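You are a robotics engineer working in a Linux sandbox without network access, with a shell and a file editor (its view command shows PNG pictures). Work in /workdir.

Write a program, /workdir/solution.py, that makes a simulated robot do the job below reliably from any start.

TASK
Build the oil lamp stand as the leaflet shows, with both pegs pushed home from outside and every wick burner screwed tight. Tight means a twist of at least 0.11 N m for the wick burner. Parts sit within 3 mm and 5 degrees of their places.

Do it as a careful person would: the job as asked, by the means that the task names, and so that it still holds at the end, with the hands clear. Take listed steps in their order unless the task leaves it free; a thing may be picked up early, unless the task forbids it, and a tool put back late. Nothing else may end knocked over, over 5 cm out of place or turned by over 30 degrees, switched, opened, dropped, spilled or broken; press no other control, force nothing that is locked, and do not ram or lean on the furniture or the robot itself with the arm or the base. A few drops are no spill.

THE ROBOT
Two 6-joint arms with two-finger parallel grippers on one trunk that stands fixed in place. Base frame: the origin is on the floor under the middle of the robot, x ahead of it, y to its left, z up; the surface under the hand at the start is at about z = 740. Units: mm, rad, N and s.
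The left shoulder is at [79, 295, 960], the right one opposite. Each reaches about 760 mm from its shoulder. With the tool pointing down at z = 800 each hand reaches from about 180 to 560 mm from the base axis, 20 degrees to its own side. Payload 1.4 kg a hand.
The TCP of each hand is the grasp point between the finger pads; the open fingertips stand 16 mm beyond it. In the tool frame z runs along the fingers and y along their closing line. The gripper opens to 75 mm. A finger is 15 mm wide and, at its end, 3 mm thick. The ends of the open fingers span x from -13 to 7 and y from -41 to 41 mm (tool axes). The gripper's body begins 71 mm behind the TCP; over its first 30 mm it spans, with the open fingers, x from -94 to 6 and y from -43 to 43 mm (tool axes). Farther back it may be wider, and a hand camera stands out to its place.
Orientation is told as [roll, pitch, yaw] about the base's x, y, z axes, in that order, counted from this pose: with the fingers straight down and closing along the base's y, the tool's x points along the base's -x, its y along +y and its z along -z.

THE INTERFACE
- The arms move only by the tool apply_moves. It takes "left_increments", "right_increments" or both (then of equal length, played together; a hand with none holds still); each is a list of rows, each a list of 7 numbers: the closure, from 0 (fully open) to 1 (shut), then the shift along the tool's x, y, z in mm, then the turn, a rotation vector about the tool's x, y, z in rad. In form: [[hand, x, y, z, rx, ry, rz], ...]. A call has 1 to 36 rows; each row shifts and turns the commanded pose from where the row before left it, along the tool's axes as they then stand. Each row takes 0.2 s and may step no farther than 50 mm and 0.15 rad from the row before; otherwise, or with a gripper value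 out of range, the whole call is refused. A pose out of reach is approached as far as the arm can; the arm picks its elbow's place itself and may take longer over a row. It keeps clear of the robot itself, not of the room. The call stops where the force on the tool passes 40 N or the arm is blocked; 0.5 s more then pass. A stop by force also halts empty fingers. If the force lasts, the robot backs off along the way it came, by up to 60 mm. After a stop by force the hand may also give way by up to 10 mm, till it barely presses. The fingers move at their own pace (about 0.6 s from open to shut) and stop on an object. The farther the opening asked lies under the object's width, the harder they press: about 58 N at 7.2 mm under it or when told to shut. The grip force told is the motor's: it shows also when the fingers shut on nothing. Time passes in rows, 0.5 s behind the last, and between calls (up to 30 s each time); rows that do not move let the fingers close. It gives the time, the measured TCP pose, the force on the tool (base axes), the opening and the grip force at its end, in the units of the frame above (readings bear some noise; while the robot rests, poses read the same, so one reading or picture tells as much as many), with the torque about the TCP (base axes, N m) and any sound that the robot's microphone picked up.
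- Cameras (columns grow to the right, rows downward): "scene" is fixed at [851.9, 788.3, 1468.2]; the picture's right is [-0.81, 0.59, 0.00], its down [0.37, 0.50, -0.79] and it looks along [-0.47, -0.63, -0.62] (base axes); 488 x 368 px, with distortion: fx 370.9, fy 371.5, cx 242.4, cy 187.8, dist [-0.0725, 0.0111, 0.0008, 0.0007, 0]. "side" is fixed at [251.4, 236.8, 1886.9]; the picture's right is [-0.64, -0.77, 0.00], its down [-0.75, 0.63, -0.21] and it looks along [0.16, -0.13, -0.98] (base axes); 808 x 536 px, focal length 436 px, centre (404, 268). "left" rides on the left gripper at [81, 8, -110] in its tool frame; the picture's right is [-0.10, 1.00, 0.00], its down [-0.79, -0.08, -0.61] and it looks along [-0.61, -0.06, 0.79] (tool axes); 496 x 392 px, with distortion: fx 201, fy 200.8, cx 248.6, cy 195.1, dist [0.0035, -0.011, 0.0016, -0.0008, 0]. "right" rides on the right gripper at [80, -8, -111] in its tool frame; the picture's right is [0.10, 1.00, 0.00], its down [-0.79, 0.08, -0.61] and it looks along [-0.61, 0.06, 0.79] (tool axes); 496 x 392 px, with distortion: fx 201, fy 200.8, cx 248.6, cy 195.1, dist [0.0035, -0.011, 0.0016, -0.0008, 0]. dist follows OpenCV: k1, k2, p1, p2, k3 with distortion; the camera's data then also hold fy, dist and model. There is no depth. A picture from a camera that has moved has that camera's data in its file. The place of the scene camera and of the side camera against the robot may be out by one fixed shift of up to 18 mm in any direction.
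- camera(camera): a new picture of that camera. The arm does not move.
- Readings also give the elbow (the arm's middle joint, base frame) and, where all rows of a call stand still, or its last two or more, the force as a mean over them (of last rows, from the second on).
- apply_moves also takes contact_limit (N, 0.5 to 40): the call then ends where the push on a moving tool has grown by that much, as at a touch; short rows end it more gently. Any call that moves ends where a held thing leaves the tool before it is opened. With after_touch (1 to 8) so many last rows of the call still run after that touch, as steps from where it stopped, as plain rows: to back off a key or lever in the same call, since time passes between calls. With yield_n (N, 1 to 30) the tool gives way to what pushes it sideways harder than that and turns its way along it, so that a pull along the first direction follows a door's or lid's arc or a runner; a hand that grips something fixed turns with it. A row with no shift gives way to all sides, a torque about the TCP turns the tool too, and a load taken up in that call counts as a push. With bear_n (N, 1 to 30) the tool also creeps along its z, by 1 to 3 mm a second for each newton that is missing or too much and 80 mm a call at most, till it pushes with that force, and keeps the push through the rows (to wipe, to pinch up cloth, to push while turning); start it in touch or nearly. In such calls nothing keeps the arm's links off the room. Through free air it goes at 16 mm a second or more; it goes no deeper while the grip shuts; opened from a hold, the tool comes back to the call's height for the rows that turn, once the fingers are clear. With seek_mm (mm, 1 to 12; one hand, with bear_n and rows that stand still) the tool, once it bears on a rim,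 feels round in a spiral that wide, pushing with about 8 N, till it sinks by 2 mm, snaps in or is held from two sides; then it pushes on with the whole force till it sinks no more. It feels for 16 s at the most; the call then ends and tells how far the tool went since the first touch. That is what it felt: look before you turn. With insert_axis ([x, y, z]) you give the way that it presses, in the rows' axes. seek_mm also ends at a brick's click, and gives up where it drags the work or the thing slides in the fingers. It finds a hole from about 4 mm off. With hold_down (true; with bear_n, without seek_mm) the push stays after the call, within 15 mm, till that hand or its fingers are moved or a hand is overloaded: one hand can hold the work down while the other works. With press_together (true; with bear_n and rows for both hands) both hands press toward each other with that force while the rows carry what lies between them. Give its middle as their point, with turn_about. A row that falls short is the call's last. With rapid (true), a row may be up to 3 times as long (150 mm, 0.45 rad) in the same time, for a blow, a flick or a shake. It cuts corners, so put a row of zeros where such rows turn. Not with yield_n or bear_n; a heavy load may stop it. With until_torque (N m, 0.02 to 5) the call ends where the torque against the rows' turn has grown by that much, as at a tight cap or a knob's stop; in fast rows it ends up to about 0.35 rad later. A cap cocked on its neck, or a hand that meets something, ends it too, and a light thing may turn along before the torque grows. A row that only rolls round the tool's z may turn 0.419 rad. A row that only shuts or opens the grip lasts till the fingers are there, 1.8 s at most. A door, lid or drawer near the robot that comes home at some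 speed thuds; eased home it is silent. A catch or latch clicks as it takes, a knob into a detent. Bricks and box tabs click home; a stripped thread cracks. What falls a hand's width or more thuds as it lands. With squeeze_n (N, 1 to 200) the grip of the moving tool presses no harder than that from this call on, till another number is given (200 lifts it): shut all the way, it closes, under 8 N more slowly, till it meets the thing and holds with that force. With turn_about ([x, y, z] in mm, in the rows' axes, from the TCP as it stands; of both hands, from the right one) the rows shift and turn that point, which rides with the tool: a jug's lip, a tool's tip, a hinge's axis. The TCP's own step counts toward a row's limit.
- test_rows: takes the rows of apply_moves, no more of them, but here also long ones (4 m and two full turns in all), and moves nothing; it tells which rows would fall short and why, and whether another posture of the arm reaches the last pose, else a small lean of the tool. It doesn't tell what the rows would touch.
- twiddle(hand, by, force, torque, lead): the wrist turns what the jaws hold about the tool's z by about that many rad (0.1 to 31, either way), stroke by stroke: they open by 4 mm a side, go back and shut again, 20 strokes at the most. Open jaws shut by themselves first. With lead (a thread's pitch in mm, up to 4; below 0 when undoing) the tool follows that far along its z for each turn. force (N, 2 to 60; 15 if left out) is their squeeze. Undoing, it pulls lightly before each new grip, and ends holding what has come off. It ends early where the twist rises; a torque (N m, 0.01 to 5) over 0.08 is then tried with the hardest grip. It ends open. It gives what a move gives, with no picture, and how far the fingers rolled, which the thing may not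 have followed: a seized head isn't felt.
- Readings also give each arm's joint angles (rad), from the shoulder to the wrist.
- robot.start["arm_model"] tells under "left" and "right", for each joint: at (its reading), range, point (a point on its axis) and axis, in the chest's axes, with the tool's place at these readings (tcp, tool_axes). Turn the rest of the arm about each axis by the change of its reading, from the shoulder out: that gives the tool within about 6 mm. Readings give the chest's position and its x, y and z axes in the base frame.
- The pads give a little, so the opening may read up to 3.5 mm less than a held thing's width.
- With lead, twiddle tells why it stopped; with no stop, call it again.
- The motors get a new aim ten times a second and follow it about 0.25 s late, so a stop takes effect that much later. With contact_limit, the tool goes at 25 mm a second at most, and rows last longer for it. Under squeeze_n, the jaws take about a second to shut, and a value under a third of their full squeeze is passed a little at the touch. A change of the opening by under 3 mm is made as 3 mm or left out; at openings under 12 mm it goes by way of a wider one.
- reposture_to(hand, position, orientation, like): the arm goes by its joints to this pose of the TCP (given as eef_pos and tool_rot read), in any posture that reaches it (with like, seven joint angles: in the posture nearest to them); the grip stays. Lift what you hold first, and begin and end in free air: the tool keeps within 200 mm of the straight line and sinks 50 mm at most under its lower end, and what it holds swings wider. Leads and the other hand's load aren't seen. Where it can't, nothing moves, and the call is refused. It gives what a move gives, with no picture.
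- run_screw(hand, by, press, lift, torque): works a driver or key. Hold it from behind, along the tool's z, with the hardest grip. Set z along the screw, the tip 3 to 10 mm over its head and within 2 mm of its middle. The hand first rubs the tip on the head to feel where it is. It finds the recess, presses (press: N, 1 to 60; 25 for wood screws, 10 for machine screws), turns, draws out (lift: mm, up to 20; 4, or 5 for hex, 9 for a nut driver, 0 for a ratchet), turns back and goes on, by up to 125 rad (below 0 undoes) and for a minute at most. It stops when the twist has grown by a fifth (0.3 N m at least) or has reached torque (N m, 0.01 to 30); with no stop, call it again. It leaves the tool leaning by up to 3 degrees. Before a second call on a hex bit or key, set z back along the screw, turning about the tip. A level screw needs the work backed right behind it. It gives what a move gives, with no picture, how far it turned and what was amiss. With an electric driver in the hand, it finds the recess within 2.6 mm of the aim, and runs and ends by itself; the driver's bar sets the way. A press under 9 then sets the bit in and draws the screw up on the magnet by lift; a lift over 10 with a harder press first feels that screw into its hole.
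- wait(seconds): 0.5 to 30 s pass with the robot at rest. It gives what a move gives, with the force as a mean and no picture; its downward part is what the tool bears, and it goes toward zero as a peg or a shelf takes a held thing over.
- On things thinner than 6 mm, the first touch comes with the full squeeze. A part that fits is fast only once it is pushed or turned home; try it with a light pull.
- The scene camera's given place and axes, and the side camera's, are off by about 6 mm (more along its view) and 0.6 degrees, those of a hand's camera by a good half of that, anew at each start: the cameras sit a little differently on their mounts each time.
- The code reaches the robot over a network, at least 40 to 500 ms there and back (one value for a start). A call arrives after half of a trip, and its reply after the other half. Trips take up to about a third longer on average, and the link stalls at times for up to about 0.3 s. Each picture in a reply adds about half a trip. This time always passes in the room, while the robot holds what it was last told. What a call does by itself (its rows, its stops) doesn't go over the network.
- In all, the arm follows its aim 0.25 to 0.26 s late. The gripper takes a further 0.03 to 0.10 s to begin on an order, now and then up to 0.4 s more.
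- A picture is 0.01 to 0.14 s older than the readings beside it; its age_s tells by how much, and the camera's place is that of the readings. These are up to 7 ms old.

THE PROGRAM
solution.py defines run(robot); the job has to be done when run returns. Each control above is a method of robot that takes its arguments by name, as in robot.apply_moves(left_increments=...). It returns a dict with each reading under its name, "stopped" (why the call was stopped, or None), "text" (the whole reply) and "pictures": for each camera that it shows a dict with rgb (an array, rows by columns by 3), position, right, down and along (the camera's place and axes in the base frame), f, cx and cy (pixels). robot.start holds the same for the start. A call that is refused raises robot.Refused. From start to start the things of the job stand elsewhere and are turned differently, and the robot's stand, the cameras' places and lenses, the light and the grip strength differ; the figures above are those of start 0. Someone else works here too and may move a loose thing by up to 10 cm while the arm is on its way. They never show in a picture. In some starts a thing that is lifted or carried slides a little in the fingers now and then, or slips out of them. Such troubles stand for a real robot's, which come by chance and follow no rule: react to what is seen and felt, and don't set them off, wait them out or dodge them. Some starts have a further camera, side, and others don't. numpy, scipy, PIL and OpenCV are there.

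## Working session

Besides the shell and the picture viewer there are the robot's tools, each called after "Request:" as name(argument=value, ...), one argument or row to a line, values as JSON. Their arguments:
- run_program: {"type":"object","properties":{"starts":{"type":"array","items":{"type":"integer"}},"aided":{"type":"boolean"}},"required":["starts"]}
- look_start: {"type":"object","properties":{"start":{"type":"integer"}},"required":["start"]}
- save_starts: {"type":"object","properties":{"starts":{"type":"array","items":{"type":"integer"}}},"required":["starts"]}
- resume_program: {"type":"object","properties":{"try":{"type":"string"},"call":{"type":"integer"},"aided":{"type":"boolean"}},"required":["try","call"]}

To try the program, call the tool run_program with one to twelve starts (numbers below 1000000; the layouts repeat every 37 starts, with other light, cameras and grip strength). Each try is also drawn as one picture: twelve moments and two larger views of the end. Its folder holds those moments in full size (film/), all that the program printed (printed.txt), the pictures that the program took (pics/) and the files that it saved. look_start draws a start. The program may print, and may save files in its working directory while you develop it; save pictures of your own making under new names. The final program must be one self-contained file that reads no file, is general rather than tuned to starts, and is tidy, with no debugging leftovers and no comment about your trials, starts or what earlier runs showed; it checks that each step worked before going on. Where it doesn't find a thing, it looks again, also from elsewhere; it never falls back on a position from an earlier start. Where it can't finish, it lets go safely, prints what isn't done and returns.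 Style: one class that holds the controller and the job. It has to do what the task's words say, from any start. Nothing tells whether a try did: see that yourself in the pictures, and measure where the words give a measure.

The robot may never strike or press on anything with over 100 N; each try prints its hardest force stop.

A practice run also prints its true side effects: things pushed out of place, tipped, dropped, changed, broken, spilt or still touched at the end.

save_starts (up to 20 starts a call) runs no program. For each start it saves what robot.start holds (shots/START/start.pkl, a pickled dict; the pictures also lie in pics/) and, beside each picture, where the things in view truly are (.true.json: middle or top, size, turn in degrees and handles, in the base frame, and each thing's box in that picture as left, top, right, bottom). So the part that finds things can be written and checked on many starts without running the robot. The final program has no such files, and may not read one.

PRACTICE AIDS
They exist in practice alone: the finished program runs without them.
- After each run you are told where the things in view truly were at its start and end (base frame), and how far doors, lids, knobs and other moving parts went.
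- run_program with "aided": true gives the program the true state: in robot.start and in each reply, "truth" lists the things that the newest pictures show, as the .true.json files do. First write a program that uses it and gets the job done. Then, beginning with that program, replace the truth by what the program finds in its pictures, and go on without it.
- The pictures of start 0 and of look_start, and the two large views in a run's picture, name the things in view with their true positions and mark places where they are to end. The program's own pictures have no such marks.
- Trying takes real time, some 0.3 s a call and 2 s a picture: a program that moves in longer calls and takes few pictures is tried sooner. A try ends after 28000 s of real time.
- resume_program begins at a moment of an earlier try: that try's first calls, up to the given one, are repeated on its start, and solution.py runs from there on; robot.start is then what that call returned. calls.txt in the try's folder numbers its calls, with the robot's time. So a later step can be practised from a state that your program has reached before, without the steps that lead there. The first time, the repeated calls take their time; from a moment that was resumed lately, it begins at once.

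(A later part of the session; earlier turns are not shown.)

```bash
cd /workdir && ls && cat dev/limit.txt && cat /tmp/dry1.txt | tail -40 && wc -l src/*.py
```

```text
__pycache__
build.sh
crop.sh
dev
ed.py
kin0.py
m.sh
mont.py
pics
py
runs
shots
solution.py
src
st.py
start0
v
40
28 120s p49 m54 poL poR peL | [('Setback: there is no room to work', 12), ('Not done: peg, peg, green, yellow, yellow, green, burner, burner, burn', 1)] 
35 24s p9 m16 poL | [('Setback: no grip reaches the post', 12), ('Not done: post, rail, peg, peg, green, yellow, yellow, green, burner, ', 1)] 
0 35s p208 m300 poL poR peL peR yeL yeR grR grL buR s10 buL s10 buL s10 buL s11 chL chR chL | [('Setback: no grip reaches the chimney', 12), ('Not done: chimney, finial', 1)] 
4 37s p240 m325 poR poL peL peR grR yeR grL yeL buR s10 buR s10 buL s10 buL s11 chL chR chL chR fiR* fiR* fiL | [('Setback: no clear way for the right arm', 1)] 
27 46s p214 m296 poL poR peR peL* peL yeR grR grL yeL buR s10 buL s10 buR s10 buL s10 chL chL chR | [('Setback: no grip reaches the chimney', 12), ('Not done: chimney, finial', 1)] 
8 41s p54 m59 poR poL chL* peL | [('Setback: no grip reaches the peg', 12), ('Not done: peg, peg, green, yellow, yellow, green, burner, burner, burn', 1)] 
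22 33s p233 m315 poL poL peL peR* peR yeL grL grR yeR buL s10 buR s10 buL s10 buR s10 chR chR chL chL fiR | ok 
7 26s p224 m301 poL poL peR peL grR yeL grL yeL buL s10 buL s10 buR s10 buR s11 chL chL chL chR fiR | ok 
18 38s p232 m310 poL poR fiR* peR peL grL grL yeL yeL buL s10 buL s10 buL s10 buR s11 chL chL chL chR fiR | ok 
26 49s p253 m344 yeR* poL fiR* poR peL peR* peR yeL yeR grR grL buL s11 buR s11 buL s11 buR s11 chL chL chR chR fiR | ok {'fit_rail>approach>settle>glide:rail': '-8.2/105', 'fit_rail>let_rail_go>glide:rail': '-8.1/126'}
31 30s p233 m321 poR* poL poR peR peL grL yeL yeR grR buL s10 buR s11 buR s11 buR s10 chL chL chR chL fiR | ok 
33 31s p234 m317 poR poL peL peR grR yeR yeL grL buL s11 buL s10 buR s10 buR s11 chL chR chR chL fiR* fiR | ok 
36 29s p234 m317 grR* poR poL peR peL grR grL yeL yeR buR s11 buR s10 buR s11 buL s11 chR chL chL chR fiR | ok 
   479 src/a_geo.py
   303 src/b_see.py
   417 src/c_est.py
   234 src/d_mov.py
   401 src/e_grip.py
   441 src/f_job.py
  2275 total
```

```bash
cd /workdir && cat src/a_geo.py
```

```text
"""Builds the oil lamp stand of the leaflet with two arms and their hand cameras.

Edge models of the parts are fitted to every picture. One Kalman filter holds the
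poses of all parts and the errors of both arms, so that a held part can be brought
over its seat by sight. Units are mm, rad, N and s; poses are 4 x 4 matrices.
"""
import contextlib
import itertools

import cv2
import numpy as np
from scipy import ndimage
from scipy.linalg import block_diag
from scipy.optimize import linear_sum_assignment
from scipy.sparse import csgraph
from scipy.spatial.transform import Rotation

X, Y, Z = np.eye(3)
TABLE = 740.0
CLOTH = 2.3  # what is seen of the table lies this far above what carries the parts


class Record:
    """A bundle of named values."""

    def __init__(self, **fields):
        vars(self).update(fields)


# ---------------------------------------------------------------- rigid motion

def unit(vector):
    return vector / np.maximum(np.linalg.norm(vector, axis=-1, keepdims=True), 1e-9)


def skew(vector):
    return np.tensordot(vector, np.cross(np.eye(3)[:, None], np.eye(3)), 1).swapaxes(-1, -2)


def pose(rotation=np.eye(3), place=(0, 0, 0)):
    place = np.asarray(place, float)
    result = np.zeros(np.broadcast_shapes(rotation.shape[:-2], place.shape[:-1]) + (4, 4))
    result[..., :3, :3], result[..., :3, 3], result[..., 3, 3] = rotation, place, 1
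    return result


def shift(place):
    return pose(place=place)


def spin(vector):
    vector = np.asarray(vector, float)
    angle = np.linalg.norm(vector, axis=-1)[..., None, None]
    cross = skew(unit(vector))
    return pose(np.eye(3) + np.sin(angle) * cross + (1 - np.cos(angle)) * cross @ cross)


def turns(count):
    return spin(np.arange(count)[:, None] * 2 * np.pi / count * Z)


def inverse(frame):
    back = frame[..., :3, :3].swapaxes(-1, -2)
    return pose(back, -(back @ frame[..., :3, 3:])[..., 0])


def apply(frame, points):
    return points @ frame[..., :3, :3].swapaxes(-1, -2) + frame[..., None, :3, 3]


def nudged(frame, step):
    """The frame shifted by step[:3] and turned about its own origin by step[3:]."""
    return pose(spin(step[..., 3:])[..., :3, :3] @ frame[..., :3, :3],
                frame[..., :3, 3] + step[..., :3])


def difference(frame, origin):
    """The step that takes origin to frame."""
    turn = Rotation.from_matrix(frame[:3, :3] @ origin[:3, :3].T).as_rotvec()
    return np.r_[frame[:3, 3] - origin[:3, 3], turn]


def between(start, end):
    """Poses on the straight way from one pose to another, without the first."""
    step = difference(end, start)
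    count = int(np.linalg.norm(step * [1, 1, 1, 200, 200, 200]) / 8) + 2
    return nudged(start, np.linspace(0, 1, count)[1:, None] * step)


def lever(offset):
    """Maps a step of one frame to the step of a frame that rides on it at this offset."""
    result = np.eye(6)
    result[:3, 3:] = -skew(offset)
    return result


def twice(rotation):
    return np.kron(np.eye(2), rotation)


def spread(along, about):
    """A covariance from the standard deviations of a shift and of a turn."""
    return np.diag(np.r_[np.broadcast_to(along, 3), np.broadcast_to(about, 3)] ** 2.0)


def ramp(value, low, high):
    return np.clip((value - low) / (high - low), 0, 1)


# ---------------------------------------------------------------- the arms

DOWN = spin(np.pi * Y)
SQUARE = np.array([0, 0, 0.5, 0.5, 0.5, 0]) * np.pi  # posture in which the next two are given
PIVOTS = np.array([[0, 0, -41], [20, 0, 0], [20, 0, 264], [265, 0, 324], [265, 0, 250],
                   [265, 0, 214.7]])
TOOL = shift([221, 0, 83.7]) @ DOWN
LOWEST = np.array([-2.583, -1.536, 0.035, -1.536, 0.035, -2.059])
HIGHEST = np.array([3.019, 2.059, 3.054, 1.536, 3.107, 2.059])
STIFFNESS = np.array([80, 80, 80, 10, 10, 10]) * 1e3  # N mm for one radian
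STICTION = np.array([6, 20, 18, 14, 10, 11]) * 1e-3  # lag that friction leaves in each joint
SWEEP = np.array([450, 450, 400, 250, 200, 130])  # about how far the hand goes for one radian
OPENING = 75.0


def shoulder(side):
    return np.array([60.0, 300.0 * side, 960.0])


def joint_axes(side):
    return np.array([-side * Z, Y, Y, Y, side * X, side * Z])


def links(side, joints):
    """How each of the six links is displaced from the square posture."""
    turns = shift(PIVOTS) @ spin((joints - SQUARE)[..., None] * joint_axes(side)) @ shift(-PIVOTS)
    frames = [shift(shoulder(side))]
    for index in range(6):
        frames.append(frames[-1] @ turns[..., index, :, :])
    return np.stack(frames[1:], -3)


def forward(side, joints):
    return links(side, joints)[..., 5, :, :] @ TOOL


def jacobian(side, joints):
    frames = links(side, joints)
    axes = (frames[..., :3, :3] @ joint_axes(side)[..., None])[..., 0]
    reach = (frames[..., 5:, :, :] @ TOOL)[..., :3, 3] - apply(frames, PIVOTS[:, None])[..., 0, :]
    return np.concatenate([np.cross(axes, reach), axes], -1).swapaxes(-1, -2)


def backward(side, tool):
    """Joint angles for tool poses; NaN where the arm is too short."""
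    wrist = apply(tool, np.array([[-44, 0, -166.3]]))[..., 0, :] - shoulder(side)
    swing = np.arctan2(wrist[..., 1], wrist[..., 0])
    hand = spin(-swing[..., None] * Z) @ tool @ DOWN
    pitch = np.arctan2(hand[..., 0, 2], hand[..., 2, 2])
    out = np.hypot(wrist[..., 0], wrist[..., 1]) - 20 + 74 * np.sin(pitch)
    up = wrist[..., 2] + 74 * np.cos(pitch)
    upper, fore = 264.0, np.hypot(245, 60)
    cosine = (out ** 2 + up ** 2 - upper ** 2 - fore ** 2) / (2 * upper * fore)
    bend = np.arccos(np.where(np.abs(cosine) < 1, cosine, np.nan))
    lift = np.arctan2(out, up) - np.arctan2(fore * np.sin(bend), upper + fore * np.cos(bend))
    elbow = bend + np.arctan2(60, 245)
    return np.stack([-side * swing, lift, elbow, pitch - lift - elbow + np.pi,
                     np.pi / 2 - side * np.arcsin(np.clip(hand[..., 1, 2], -1, 1)),
                     side * np.arctan2(hand[..., 1, 0], hand[..., 1, 1])], -1)


def sag(joints):
    """The lever of the hand's weight about each joint, in units of half a metre."""
    _, lift, elbow, wrist, roll, _ = np.moveaxis(joints, -1, 0)
    pitch = lift + elbow + wrist - np.pi
    hand = (74 + 66 * np.sin(roll)) * np.sin(pitch)
    fore = hand - 245 * np.sin(lift + elbow) + 60 * np.cos(lift + elbow)
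    return np.stack([0 * lift, fore - 264 * np.sin(lift), fore, hand,
                     -66 * np.cos(pitch) * np.cos(roll), 0 * lift], -1) / 500


def aimed(place, heading, tilt):
    """A tool pose that closes level, faces the heading and leans forward by the tilt."""
    heading, tilt = np.asarray(heading, float), np.asarray(tilt, float)
    return shift(place) @ spin(heading[..., None] * Z) @ spin(-tilt[..., None] * Y) @ DOWN


def rows_between(tools):
    """The shifts and turns, in the tool's axes, from each of these poses to the next."""
    steps = inverse(tools[:-1]) @ tools[1:]
    return np.column_stack([steps[:, :3, 3], Rotation.from_matrix(steps[:, :3, :3]).as_rotvec()])


# ---------------------------------------------------------------- shapes

OUTLINE, RIM, CREASE, SHEET = range(4)


def edge_rows(points, along, first, second, sort):
    """Samples of an edge: place, direction, the normals of its two faces, and its sort."""
    return np.column_stack([*(np.broadcast_to(part, points.shape)
                              for part in (points, along, first, second)),
                            np.full(len(points), sort)])


def line(start, end, first, second, sort=OUTLINE):
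    start, end = np.asarray(start, float), np.asarray(end, float)
    length = np.linalg.norm(end - start)
    points = start + np.linspace(1, length - 1, max(2, int(length / 2)))[:, None] * unit(end - start)
    return Record(edges=edge_rows(points, unit(end - start), first, second, sort))


def ring(centre, radius, normal, sort=OUTLINE, arc=(0, 2 * np.pi), slope=0.0):
    count = int(max(16, radius * (arc[1] - arc[0]) / 2))
    first = X if abs(normal[2]) > 0.5 else Z
    angles = np.linspace(*arc, count, endpoint=False)[:, None]
    out = np.cos(angles) * first + np.sin(angles) * np.cross(normal, first)
    return Record(edges=edge_rows(centre + radius * out, np.cross(normal, out),
                                  unit(normal + slope * out), out * np.sign(radius), sort))


def block(length, width, low, high, foot=True):
    half, centre = np.array([length, width, high - low]) / 2, (low + high) / 2 * Z
    edges = []
    for along, first, second in ((X, Y, Z), (Y, X, Z), (Z, X, Y)):
        for one, two in itertools.product((first, -first), (second, -second)):
            middle = centre + half * (one + two)
            if foot or two[2] >= 0:
                edges.append(line(middle - half * along, middle + half * along, one, two).edges)
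    return Record(edges=np.concatenate(edges), solid=np.r_[centre, half, 0],
                  hulls=[centre + half * np.array(list(itertools.product((-1, 1), repeat=3)))])


def drum(radius, low, high, foot=True, slope=0.0, waist=0.0):
    rings = [ring(high * Z, radius, Z, slope=slope)] + [ring(low * Z, radius, -Z)] * foot
    return Record(edges=np.concatenate([each.edges for each in rings]), wall=(radius - waist, low, high),
                  solid=np.r_[(low + high) / 2 * Z, radius, radius, (high - low) / 2, 1],
                  hulls=[apply(turns(12), np.array([[radius, 0, low], [radius, 0, high]])).reshape(-1, 3)])


def slot(centre, length, width):
    half = np.array([length, width, 0]) / 2
    sides = [line(centre + half * (out - along), centre + half * (out + along), Z, out, RIM)
             for out, along in ((X, Y), (-X, Y), (Y, X), (-Y, X))]
    return Record(edges=np.concatenate([each.edges for each in sides]))


def crescent(half=2.0):
    arcs = [ring(height * Z + half * face, radius, face, arc=arc) for face in (Y, -Y)
            for height, radius, arc in ((161.5, 22, (0.9, 5.4)), (169, -16.5, (-1.9, 1.9)))]
    corners = np.array([arc.edges[np.linspace(0, len(arc.edges) - 1, 7).astype(int), :3] for arc in arcs[:2]])
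    slices = [corners[:, at:at + 2].reshape(4, 3) for at in range(6)]
    return Record(edges=np.concatenate([each.edges for each in arcs]), solid=np.r_[158 * Z, 22, half, 19, 0],
                  hulls=[np.concatenate([each, each * [1, -1, 1]]) for each in slices])


def shape(colour, *pieces):
    edges = np.concatenate([piece.edges for piece in pieces])
    solids = np.array([piece.solid for piece in pieces if hasattr(piece, "solid")])
    cells = np.floor(edges[:, :3] / 6)
    return Record(colour=colour, edges=edges, solids=solids,
                  hulls=[hull for piece in pieces for hull in getattr(piece, "hulls", [])],
                  walls=[piece.wall for piece in pieces if hasattr(piece, "wall")],
                  skin=edges[np.unique(cells, axis=0, return_index=True)[1], :3])


POST_AT = 178.0
LAMPS_AT = {-125.0: "green", -48.0: "yellow", 48.0: "yellow", 125.0: "green"}
LAMP = drum(22, 0, 41.5), drum(9, 41.5, 52, foot=False)
SHAPES = {
    "base": shape("walnut", block(420, 100, 0, 30),
                  *(slot(x * X + 30 * Z, 24.8, 36.6) for x in (-POST_AT, POST_AT))),
    "rail": shape("beech", block(404, 56, 0, 18), ring(18 * Z, 7.2, Z, RIM),
                  *(slot(x * X + 18 * Z, 20.8, 22.8) for x in (-POST_AT, POST_AT)),
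                  *(ring(x * X + 18 * Z, 22.8, Z, RIM) for x in LAMPS_AT)),
    "post": shape("walnut", block(24, 36, 0, 70), block(20, 22, 70, 112, foot=False),
                  *(ring(10 * out + 96.3 * Z, 4.2, out, RIM) for out in (X, -X))),
    "peg": shape("beech", drum(4, 0, 30), block(16, 16, 30, 52)),
    "green": shape("green", *LAMP),
    "yellow": shape("yellow", *LAMP),
    "burner": shape("yellow", drum(15, 0, 13.6, slope=0.3), drum(3.2, 20, 35, foot=False)),
    "chimney": shape("glass", drum(19, 0, 62.3, waist=1.3)),
    "finial": shape("warm", drum(7, 0, 128), crescent()),
}

ROUND = ("green", "yellow", "burner", "chimney")
COUNTS = {"base": 1, "rail": 1, "post": 2, "finial": 1, "green": 2, "yellow": 2, "burner": 4, "peg": 2,
          "chimney": 4}

# One finger in the tool frame, with y counted from its gripping face.
FINGER = np.array([[-75, 0, -60], [-34.9, 1, -20.6], [-19.2, 0, -2.2], [-7.9, -0.4, 9.2],
                   [6, -0.4, 10.3], [6, 2.1, 9.8], [6, 6.4, -15.2], [5.8, 15.6, -36.3],
                   [7, 22.9, -57.7], [7.3, 22.6, -68.1], [-4, 19, -82], [-50, 19, -85]])


def on_fingers(points, gap):
    return [(points + gap / 2 * Y) * [1, side, 1] for side in (1, -1)]


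def finger_shape(gap):
    edges = []
    for side, corners in zip((1, -1), on_fingers(FINGER, gap)):
        for index, out in ((1, -Y), (2, -Y), (4, Z), (5, Y), (6, Y), (7, Y), (8, Y)):
            edges.append(line(corners[index], corners[index + 1], X, out * [1, side, 1], SHEET))
    return shape("black", *edges)


def finger_skin():
    """Points on the surface of one finger, as centres and radii."""
    heights, rear, thick = np.array([[14.5, 6, -3, -11, -20, -30, -40, -51, -63],
                                     [-9, -15, -23, -31, -40, -52, -66, -96, -96],
                                     [3, 3.5, 4.5, 7, 11, 15, 20, 25, 25]])
    return np.array([(x, y, z, 0) for z, back, wide in zip(heights, rear, thick)
                     for x in np.linspace(6, back, 2 + int(-back / 14)) for y in (0, wide)])


FINGER_SKIN = finger_skin()
# Balls that enclose the hand (tool frame) and the links (square posture): centre and radius.
HAND_BALLS = np.array([*itertools.product((-86, -66, -46, -26, -6), (-32, -11, 11, 32), [-75], [13]),
                       *itertools.product([-44], [0], (-100, -125, -150, -175), [32]),
                       *itertools.product((-4, 12, 28, 44, 60), [0], [-118], [11]),
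                       (-82, 0, -96, 19), (79, -8, -116, 18), (79, 8, -116, 18)])
LINK_BALLS = {1: np.array([[20, 0, 90, 50], [20, 0, 180, 50], [20, 0, 264, 55]]),
              2: np.array([[75, 0, 324, 45], [140, 0, 324, 42], [205, 0, 324, 42]]),
              3: np.array([[265, 0, 324, 45], [265, 0, 270, 42], [335, 0, 250, 48]])}
SHELF = shape("black", block(340, 854, 790, 863)), np.eye(4)  # with the margin that the robot keeps
TRUNK = [SHELF] + [(shape("black", drum(75, -100, -20)), shift(shoulder(side))) for side in (1, -1)]


def solids_of(bodies):
    """The boxes and cylinders of (shape, pose) pairs, ready for ray and distance tests."""
    rows = [(frame, solid) for form, frame in bodies for solid in form.solids]
    frames = np.array([frame for frame, _ in rows]).reshape(-1, 4, 4)
    sizes = np.array([solid for _, solid in rows]).reshape(-1, 7)
    return Record(into=shift(-sizes[:, :3]) @ inverse(frames), half=sizes[:, None, 3:6],
                  round=sizes[:, 6] > 0)


def distance(points, solids):
    """Signed distance of each point from the nearest solid."""
    nearest, columns = np.full(len(points), 1e3, np.float32), np.ascontiguousarray(points.T, np.float32)
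    for into, half, is_round in zip(np.float32(solids.into), np.float32(solids.half[:, 0]), solids.round):
        x, y, z = np.abs(into[:3, :3] @ columns + into[:3, 3:])
        x, y = (np.sqrt(x * x + y * y) - half[0], np.float32(-1e3)) if is_round else (x - half[0], y - half[1])
        z = z - half[2]
        outside = np.sqrt(np.maximum(x, 0) ** 2 + np.maximum(y, 0) ** 2 + np.maximum(z, 0) ** 2)
        nearest = np.minimum(nearest, outside + np.minimum(np.maximum(np.maximum(x, y), z), 0))
    return nearest


def hidden(points, eye, solids):
    """Which points have a solid between them and the eye."""
    start = apply(solids.into, points)
    way = apply(solids.into, eye[None]) - start + 1e-9
    half = solids.half - 0.4
    one, two = (-half - start) / way, (half - start) / way
    enter, leave = np.minimum(one, two).max(-1), np.maximum(one, two).min(-1)
    flat = (way[..., :2] ** 2).sum(-1)
    middle = -(start[..., :2] * way[..., :2]).sum(-1) / flat
    chord = np.sqrt(np.maximum(
        middle ** 2 - ((start[..., :2] ** 2).sum(-1) - half[..., 0] ** 2) / flat, 0))
    chord[~solids.round] = np.inf
    enter, leave = np.maximum(enter, middle - chord), np.minimum(leave, middle + chord)
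    return ((leave > np.maximum(enter, 0)) & (enter < 1)).any(0)


def visible_edges(form, eye):
    """Rows of place, direction, outward normal and sort for an eye in the shape's frame."""
    rows = form.edges
    sight = unit(eye - rows[:, :3])
    first, second = (sight * rows[:, 6:9]).sum(1), (sight * rows[:, 9:12]).sum(1)
    sort = rows[:, 12].copy()
    out = rows[:, 9:12] * np.where(sort == RIM, -1, 1)[:, None]
    out += rows[:, 6:9] * (sort == OUTLINE)[:, None]
    keep = np.where(sort == RIM, first > 0.15, (np.maximum(first, second) > 0.02) | (sort == SHEET))
    crease = (sort == OUTLINE) & (first > 0) & (second > 0)
    keep &= ~(crease & (np.minimum(first, second) < 0.12))
    sort[crease], sort[sort == SHEET] = CREASE, OUTLINE
    result = [np.column_stack([rows[:, :6], out, sort])[keep]]
    for (radius, low, high), side in itertools.product(form.walls, (1, -1)):
        if np.hypot(*eye[:2]) > 1.2 * radius:
            angle = np.arctan2(eye[1], eye[0]) + side * np.arccos(radius / np.hypot(*eye[:2]))
            out = np.cos(angle) * X + np.sin(angle) * Y
            points = radius * out + np.arange(low + 1, high - 0.5, 2)[:, None] * Z
            result.append(np.column_stack([points, np.tile(np.r_[Z, out, OUTLINE], (len(points), 1))]))
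    return np.concatenate(result)


# ---------------------------------------------------------------- grips

PINCH = np.array([-1, 0, 8])  # the point of the tool that takes hold
TILTS = np.radians([*range(-180, 180, 10), 45, 53, 56, 65])  # finer where the arm is stretched far


def hand_balls(gap):
    fingers = [np.column_stack([points, FINGER_SKIN[:, 3]]) for points in on_fingers(FINGER_SKIN[:, :3], gap)]
    return np.concatenate([*fingers, HAND_BALLS])


def grips(kind, *families):
    """Tool poses that fit on a part, from rows of the closing line's frame, width, place and cost."""
    result, part = [], solids_of([(SHAPES[kind], np.eye(4))])
    for (turn, width, place, cost), tilt in itertools.product(families, TILTS):
        frame = shift(place) @ spin(np.radians(turn)) @ aimed((0, 0, 0), 0, tilt) @ shift(-PINCH)
        shut, wide = hand_balls(width + 1.5), hand_balls(min(width + 10, OPENING))
        balls = np.concatenate([shut, *(wide + [0, 0, -back, 2] for back in (0, 10, 20, 30))])
        if (distance(apply(frame, balls[:, :3]), part) > balls[:, 3]).all():
            result.append(Record(frame=frame, width=width, cost=cost))
    return result


def pushes():
    """Tool poses in which the shut fingertips touch the end of a peg."""
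    result, peg, balls = [], solids_of([(SHAPES["peg"], np.eye(4))]), hand_balls(0)
    for tilt in range(-90, 91, 15):
        frame = aimed(52 * Z, 0, np.radians(tilt)) @ shift([-4 * np.sign(tilt), 0, -12])
        while (distance(apply(frame, balls[:, :3]), peg) < balls[:, 3]).any():
            frame = shift(0.5 * Z) @ frame
        result.append(Record(frame=frame, width=0, cost=abs(abs(tilt) - 60) / 30))
    return result


GRIPS = {kind: grips(kind, *families) for kind, families in {
    "rail": [(heading * Z, 56, [-x, 0, 11], heading / 90 + (145 - x) / 50)
             for heading in (0, 180) for x in (145, 120, 95)],
    "post": [(0 * Z, 36, 48 * Z, 0), (90 * Z, 24, 48 * Z, 0),
             (0 * Z, 22, 88 * Z, 0.6), (90 * Z, 20, 88 * Z, 0.6)],
    "peg": [(0 * Z, 16, [x, 0, z], abs(x) / 5 + (z - 42) / 10) for x in (-3.5, -1.5, 1.5, 3.5) for z in (42, 47)]
           + [(turn * X, 52, [0, 2.5, 26], 3) for turn in (90, -90)],
    "green": [(0 * Z, 44, 24 * Z, 0), (0 * Z, 44, 32 * Z, 0.4), (0 * Z, 44, 40 * Z, 1.5), (0 * Z, 18, 54.2 * Z, 4)],
    "burner": [(0 * Z, 30, 10 * Z, 0), (0 * Z, 30, 12.5 * Z, 0.5)],
    "chimney": [(0 * Z, 38, 34 * Z, 0), (0 * Z, 38, 48 * Z, 0.4), (0 * Z, 38, 57 * Z, 1.5)],
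    "finial": [(heading * Z, 14, z * Z, abs(z - 90) / 60) for heading in range(0, 180, 15) for z in (65, 90, 112)],
}.items()}
GRIPS["yellow"], GRIPS["push"] = GRIPS["green"], pushes()
# Far from the robot, the rail is taken by the wood between two of its recesses.
GRIPS["rail"] += [Record(frame=aimed([-86.5, 0, 17], heading, np.radians(tilt)) @ shift(-PINCH), width=36, cost=4)
                  for heading in (-np.pi / 2, np.pi / 2) for tilt in (15, 25, 35)]
SYMMETRIES = {kind: turns(24 if kind in ROUND else 4 if kind in ("peg", "push") else 2)
              for kind in {*SHAPES, *GRIPS}}


def rests(kind):
    """The ways in which a part can stand or lie on a level top, about its middle."""
    lying = {"post": [(12, 0), (18, 90)], "peg": [(8, 0)], "green": [(22, 0)], "yellow": [(22, 0)],
             "burner": [(15, 0)], "chimney": [(19, 0)], "finial": [(7, 90)]}.get(kind, [])
    middle = SHAPES[kind].skin[:, 2].max() / 2
    poses = [shift(52 * Z) @ spin(np.pi * X) if kind == "peg" else np.eye(4)]
    poses += [shift(height * Z) @ spin(np.pi / 2 * Y) @ spin(np.radians(roll) * Z) @ shift(-middle * Z)
              for height, roll in lying]
    upright = turns(24)[:1 if kind in ROUND else 24 // len(SYMMETRIES[kind])]
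    return [upright @ poses[0]] + [turns(16) @ each for each in poses[1:]]


RESTS = {kind: rests(kind) for kind in SHAPES}


def leaflet():
    """The seats of the parts, step by step.

    A seat is a frame on an earlier seat. A part that comes along the seat's z enters it
    at the height "rim", and the hand that brings it leaves it at the height "short".
    A seat yields to a touch by "give", and leaves its part so much "play" sideways.
    """
    def seat(kind, on, frame, rim, short=0.0, give=0.0, play=0.4):
        return Record(kind=kind, on=on, frame=frame, rim=rim, short=short, give=give, play=play,
                      thing=None, done=False)

    base = seat("base", None, np.eye(4), 0)
    posts = [seat("post", base, shift([end * POST_AT, 0, 8]), 22) for end in (-1, 1)]
    rail = seat("rail", base, shift(78 * Z), 42)
    pegs = [seat("peg", post, shift([-20 * end, 0, 96.3]) @ spin(end * np.pi / 2 * Y), 30, 12, 8)
            for end, post in zip((-1, 1), posts)]
    lamps = [seat(colour, rail, shift([x, 0, 6]), 12) for x, colour in LAMPS_AT.items()]
    return [[base], posts, [rail], pegs, lamps,
            [seat("burner", lamp, shift(42.3 * Z), 9.7, 6.2) for lamp in lamps],
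            [seat("chimney", lamp, shift(42 * Z), 14, play=2) for lamp in lamps],
            [seat("finial", rail, shift(6 * Z), 12)]]
```

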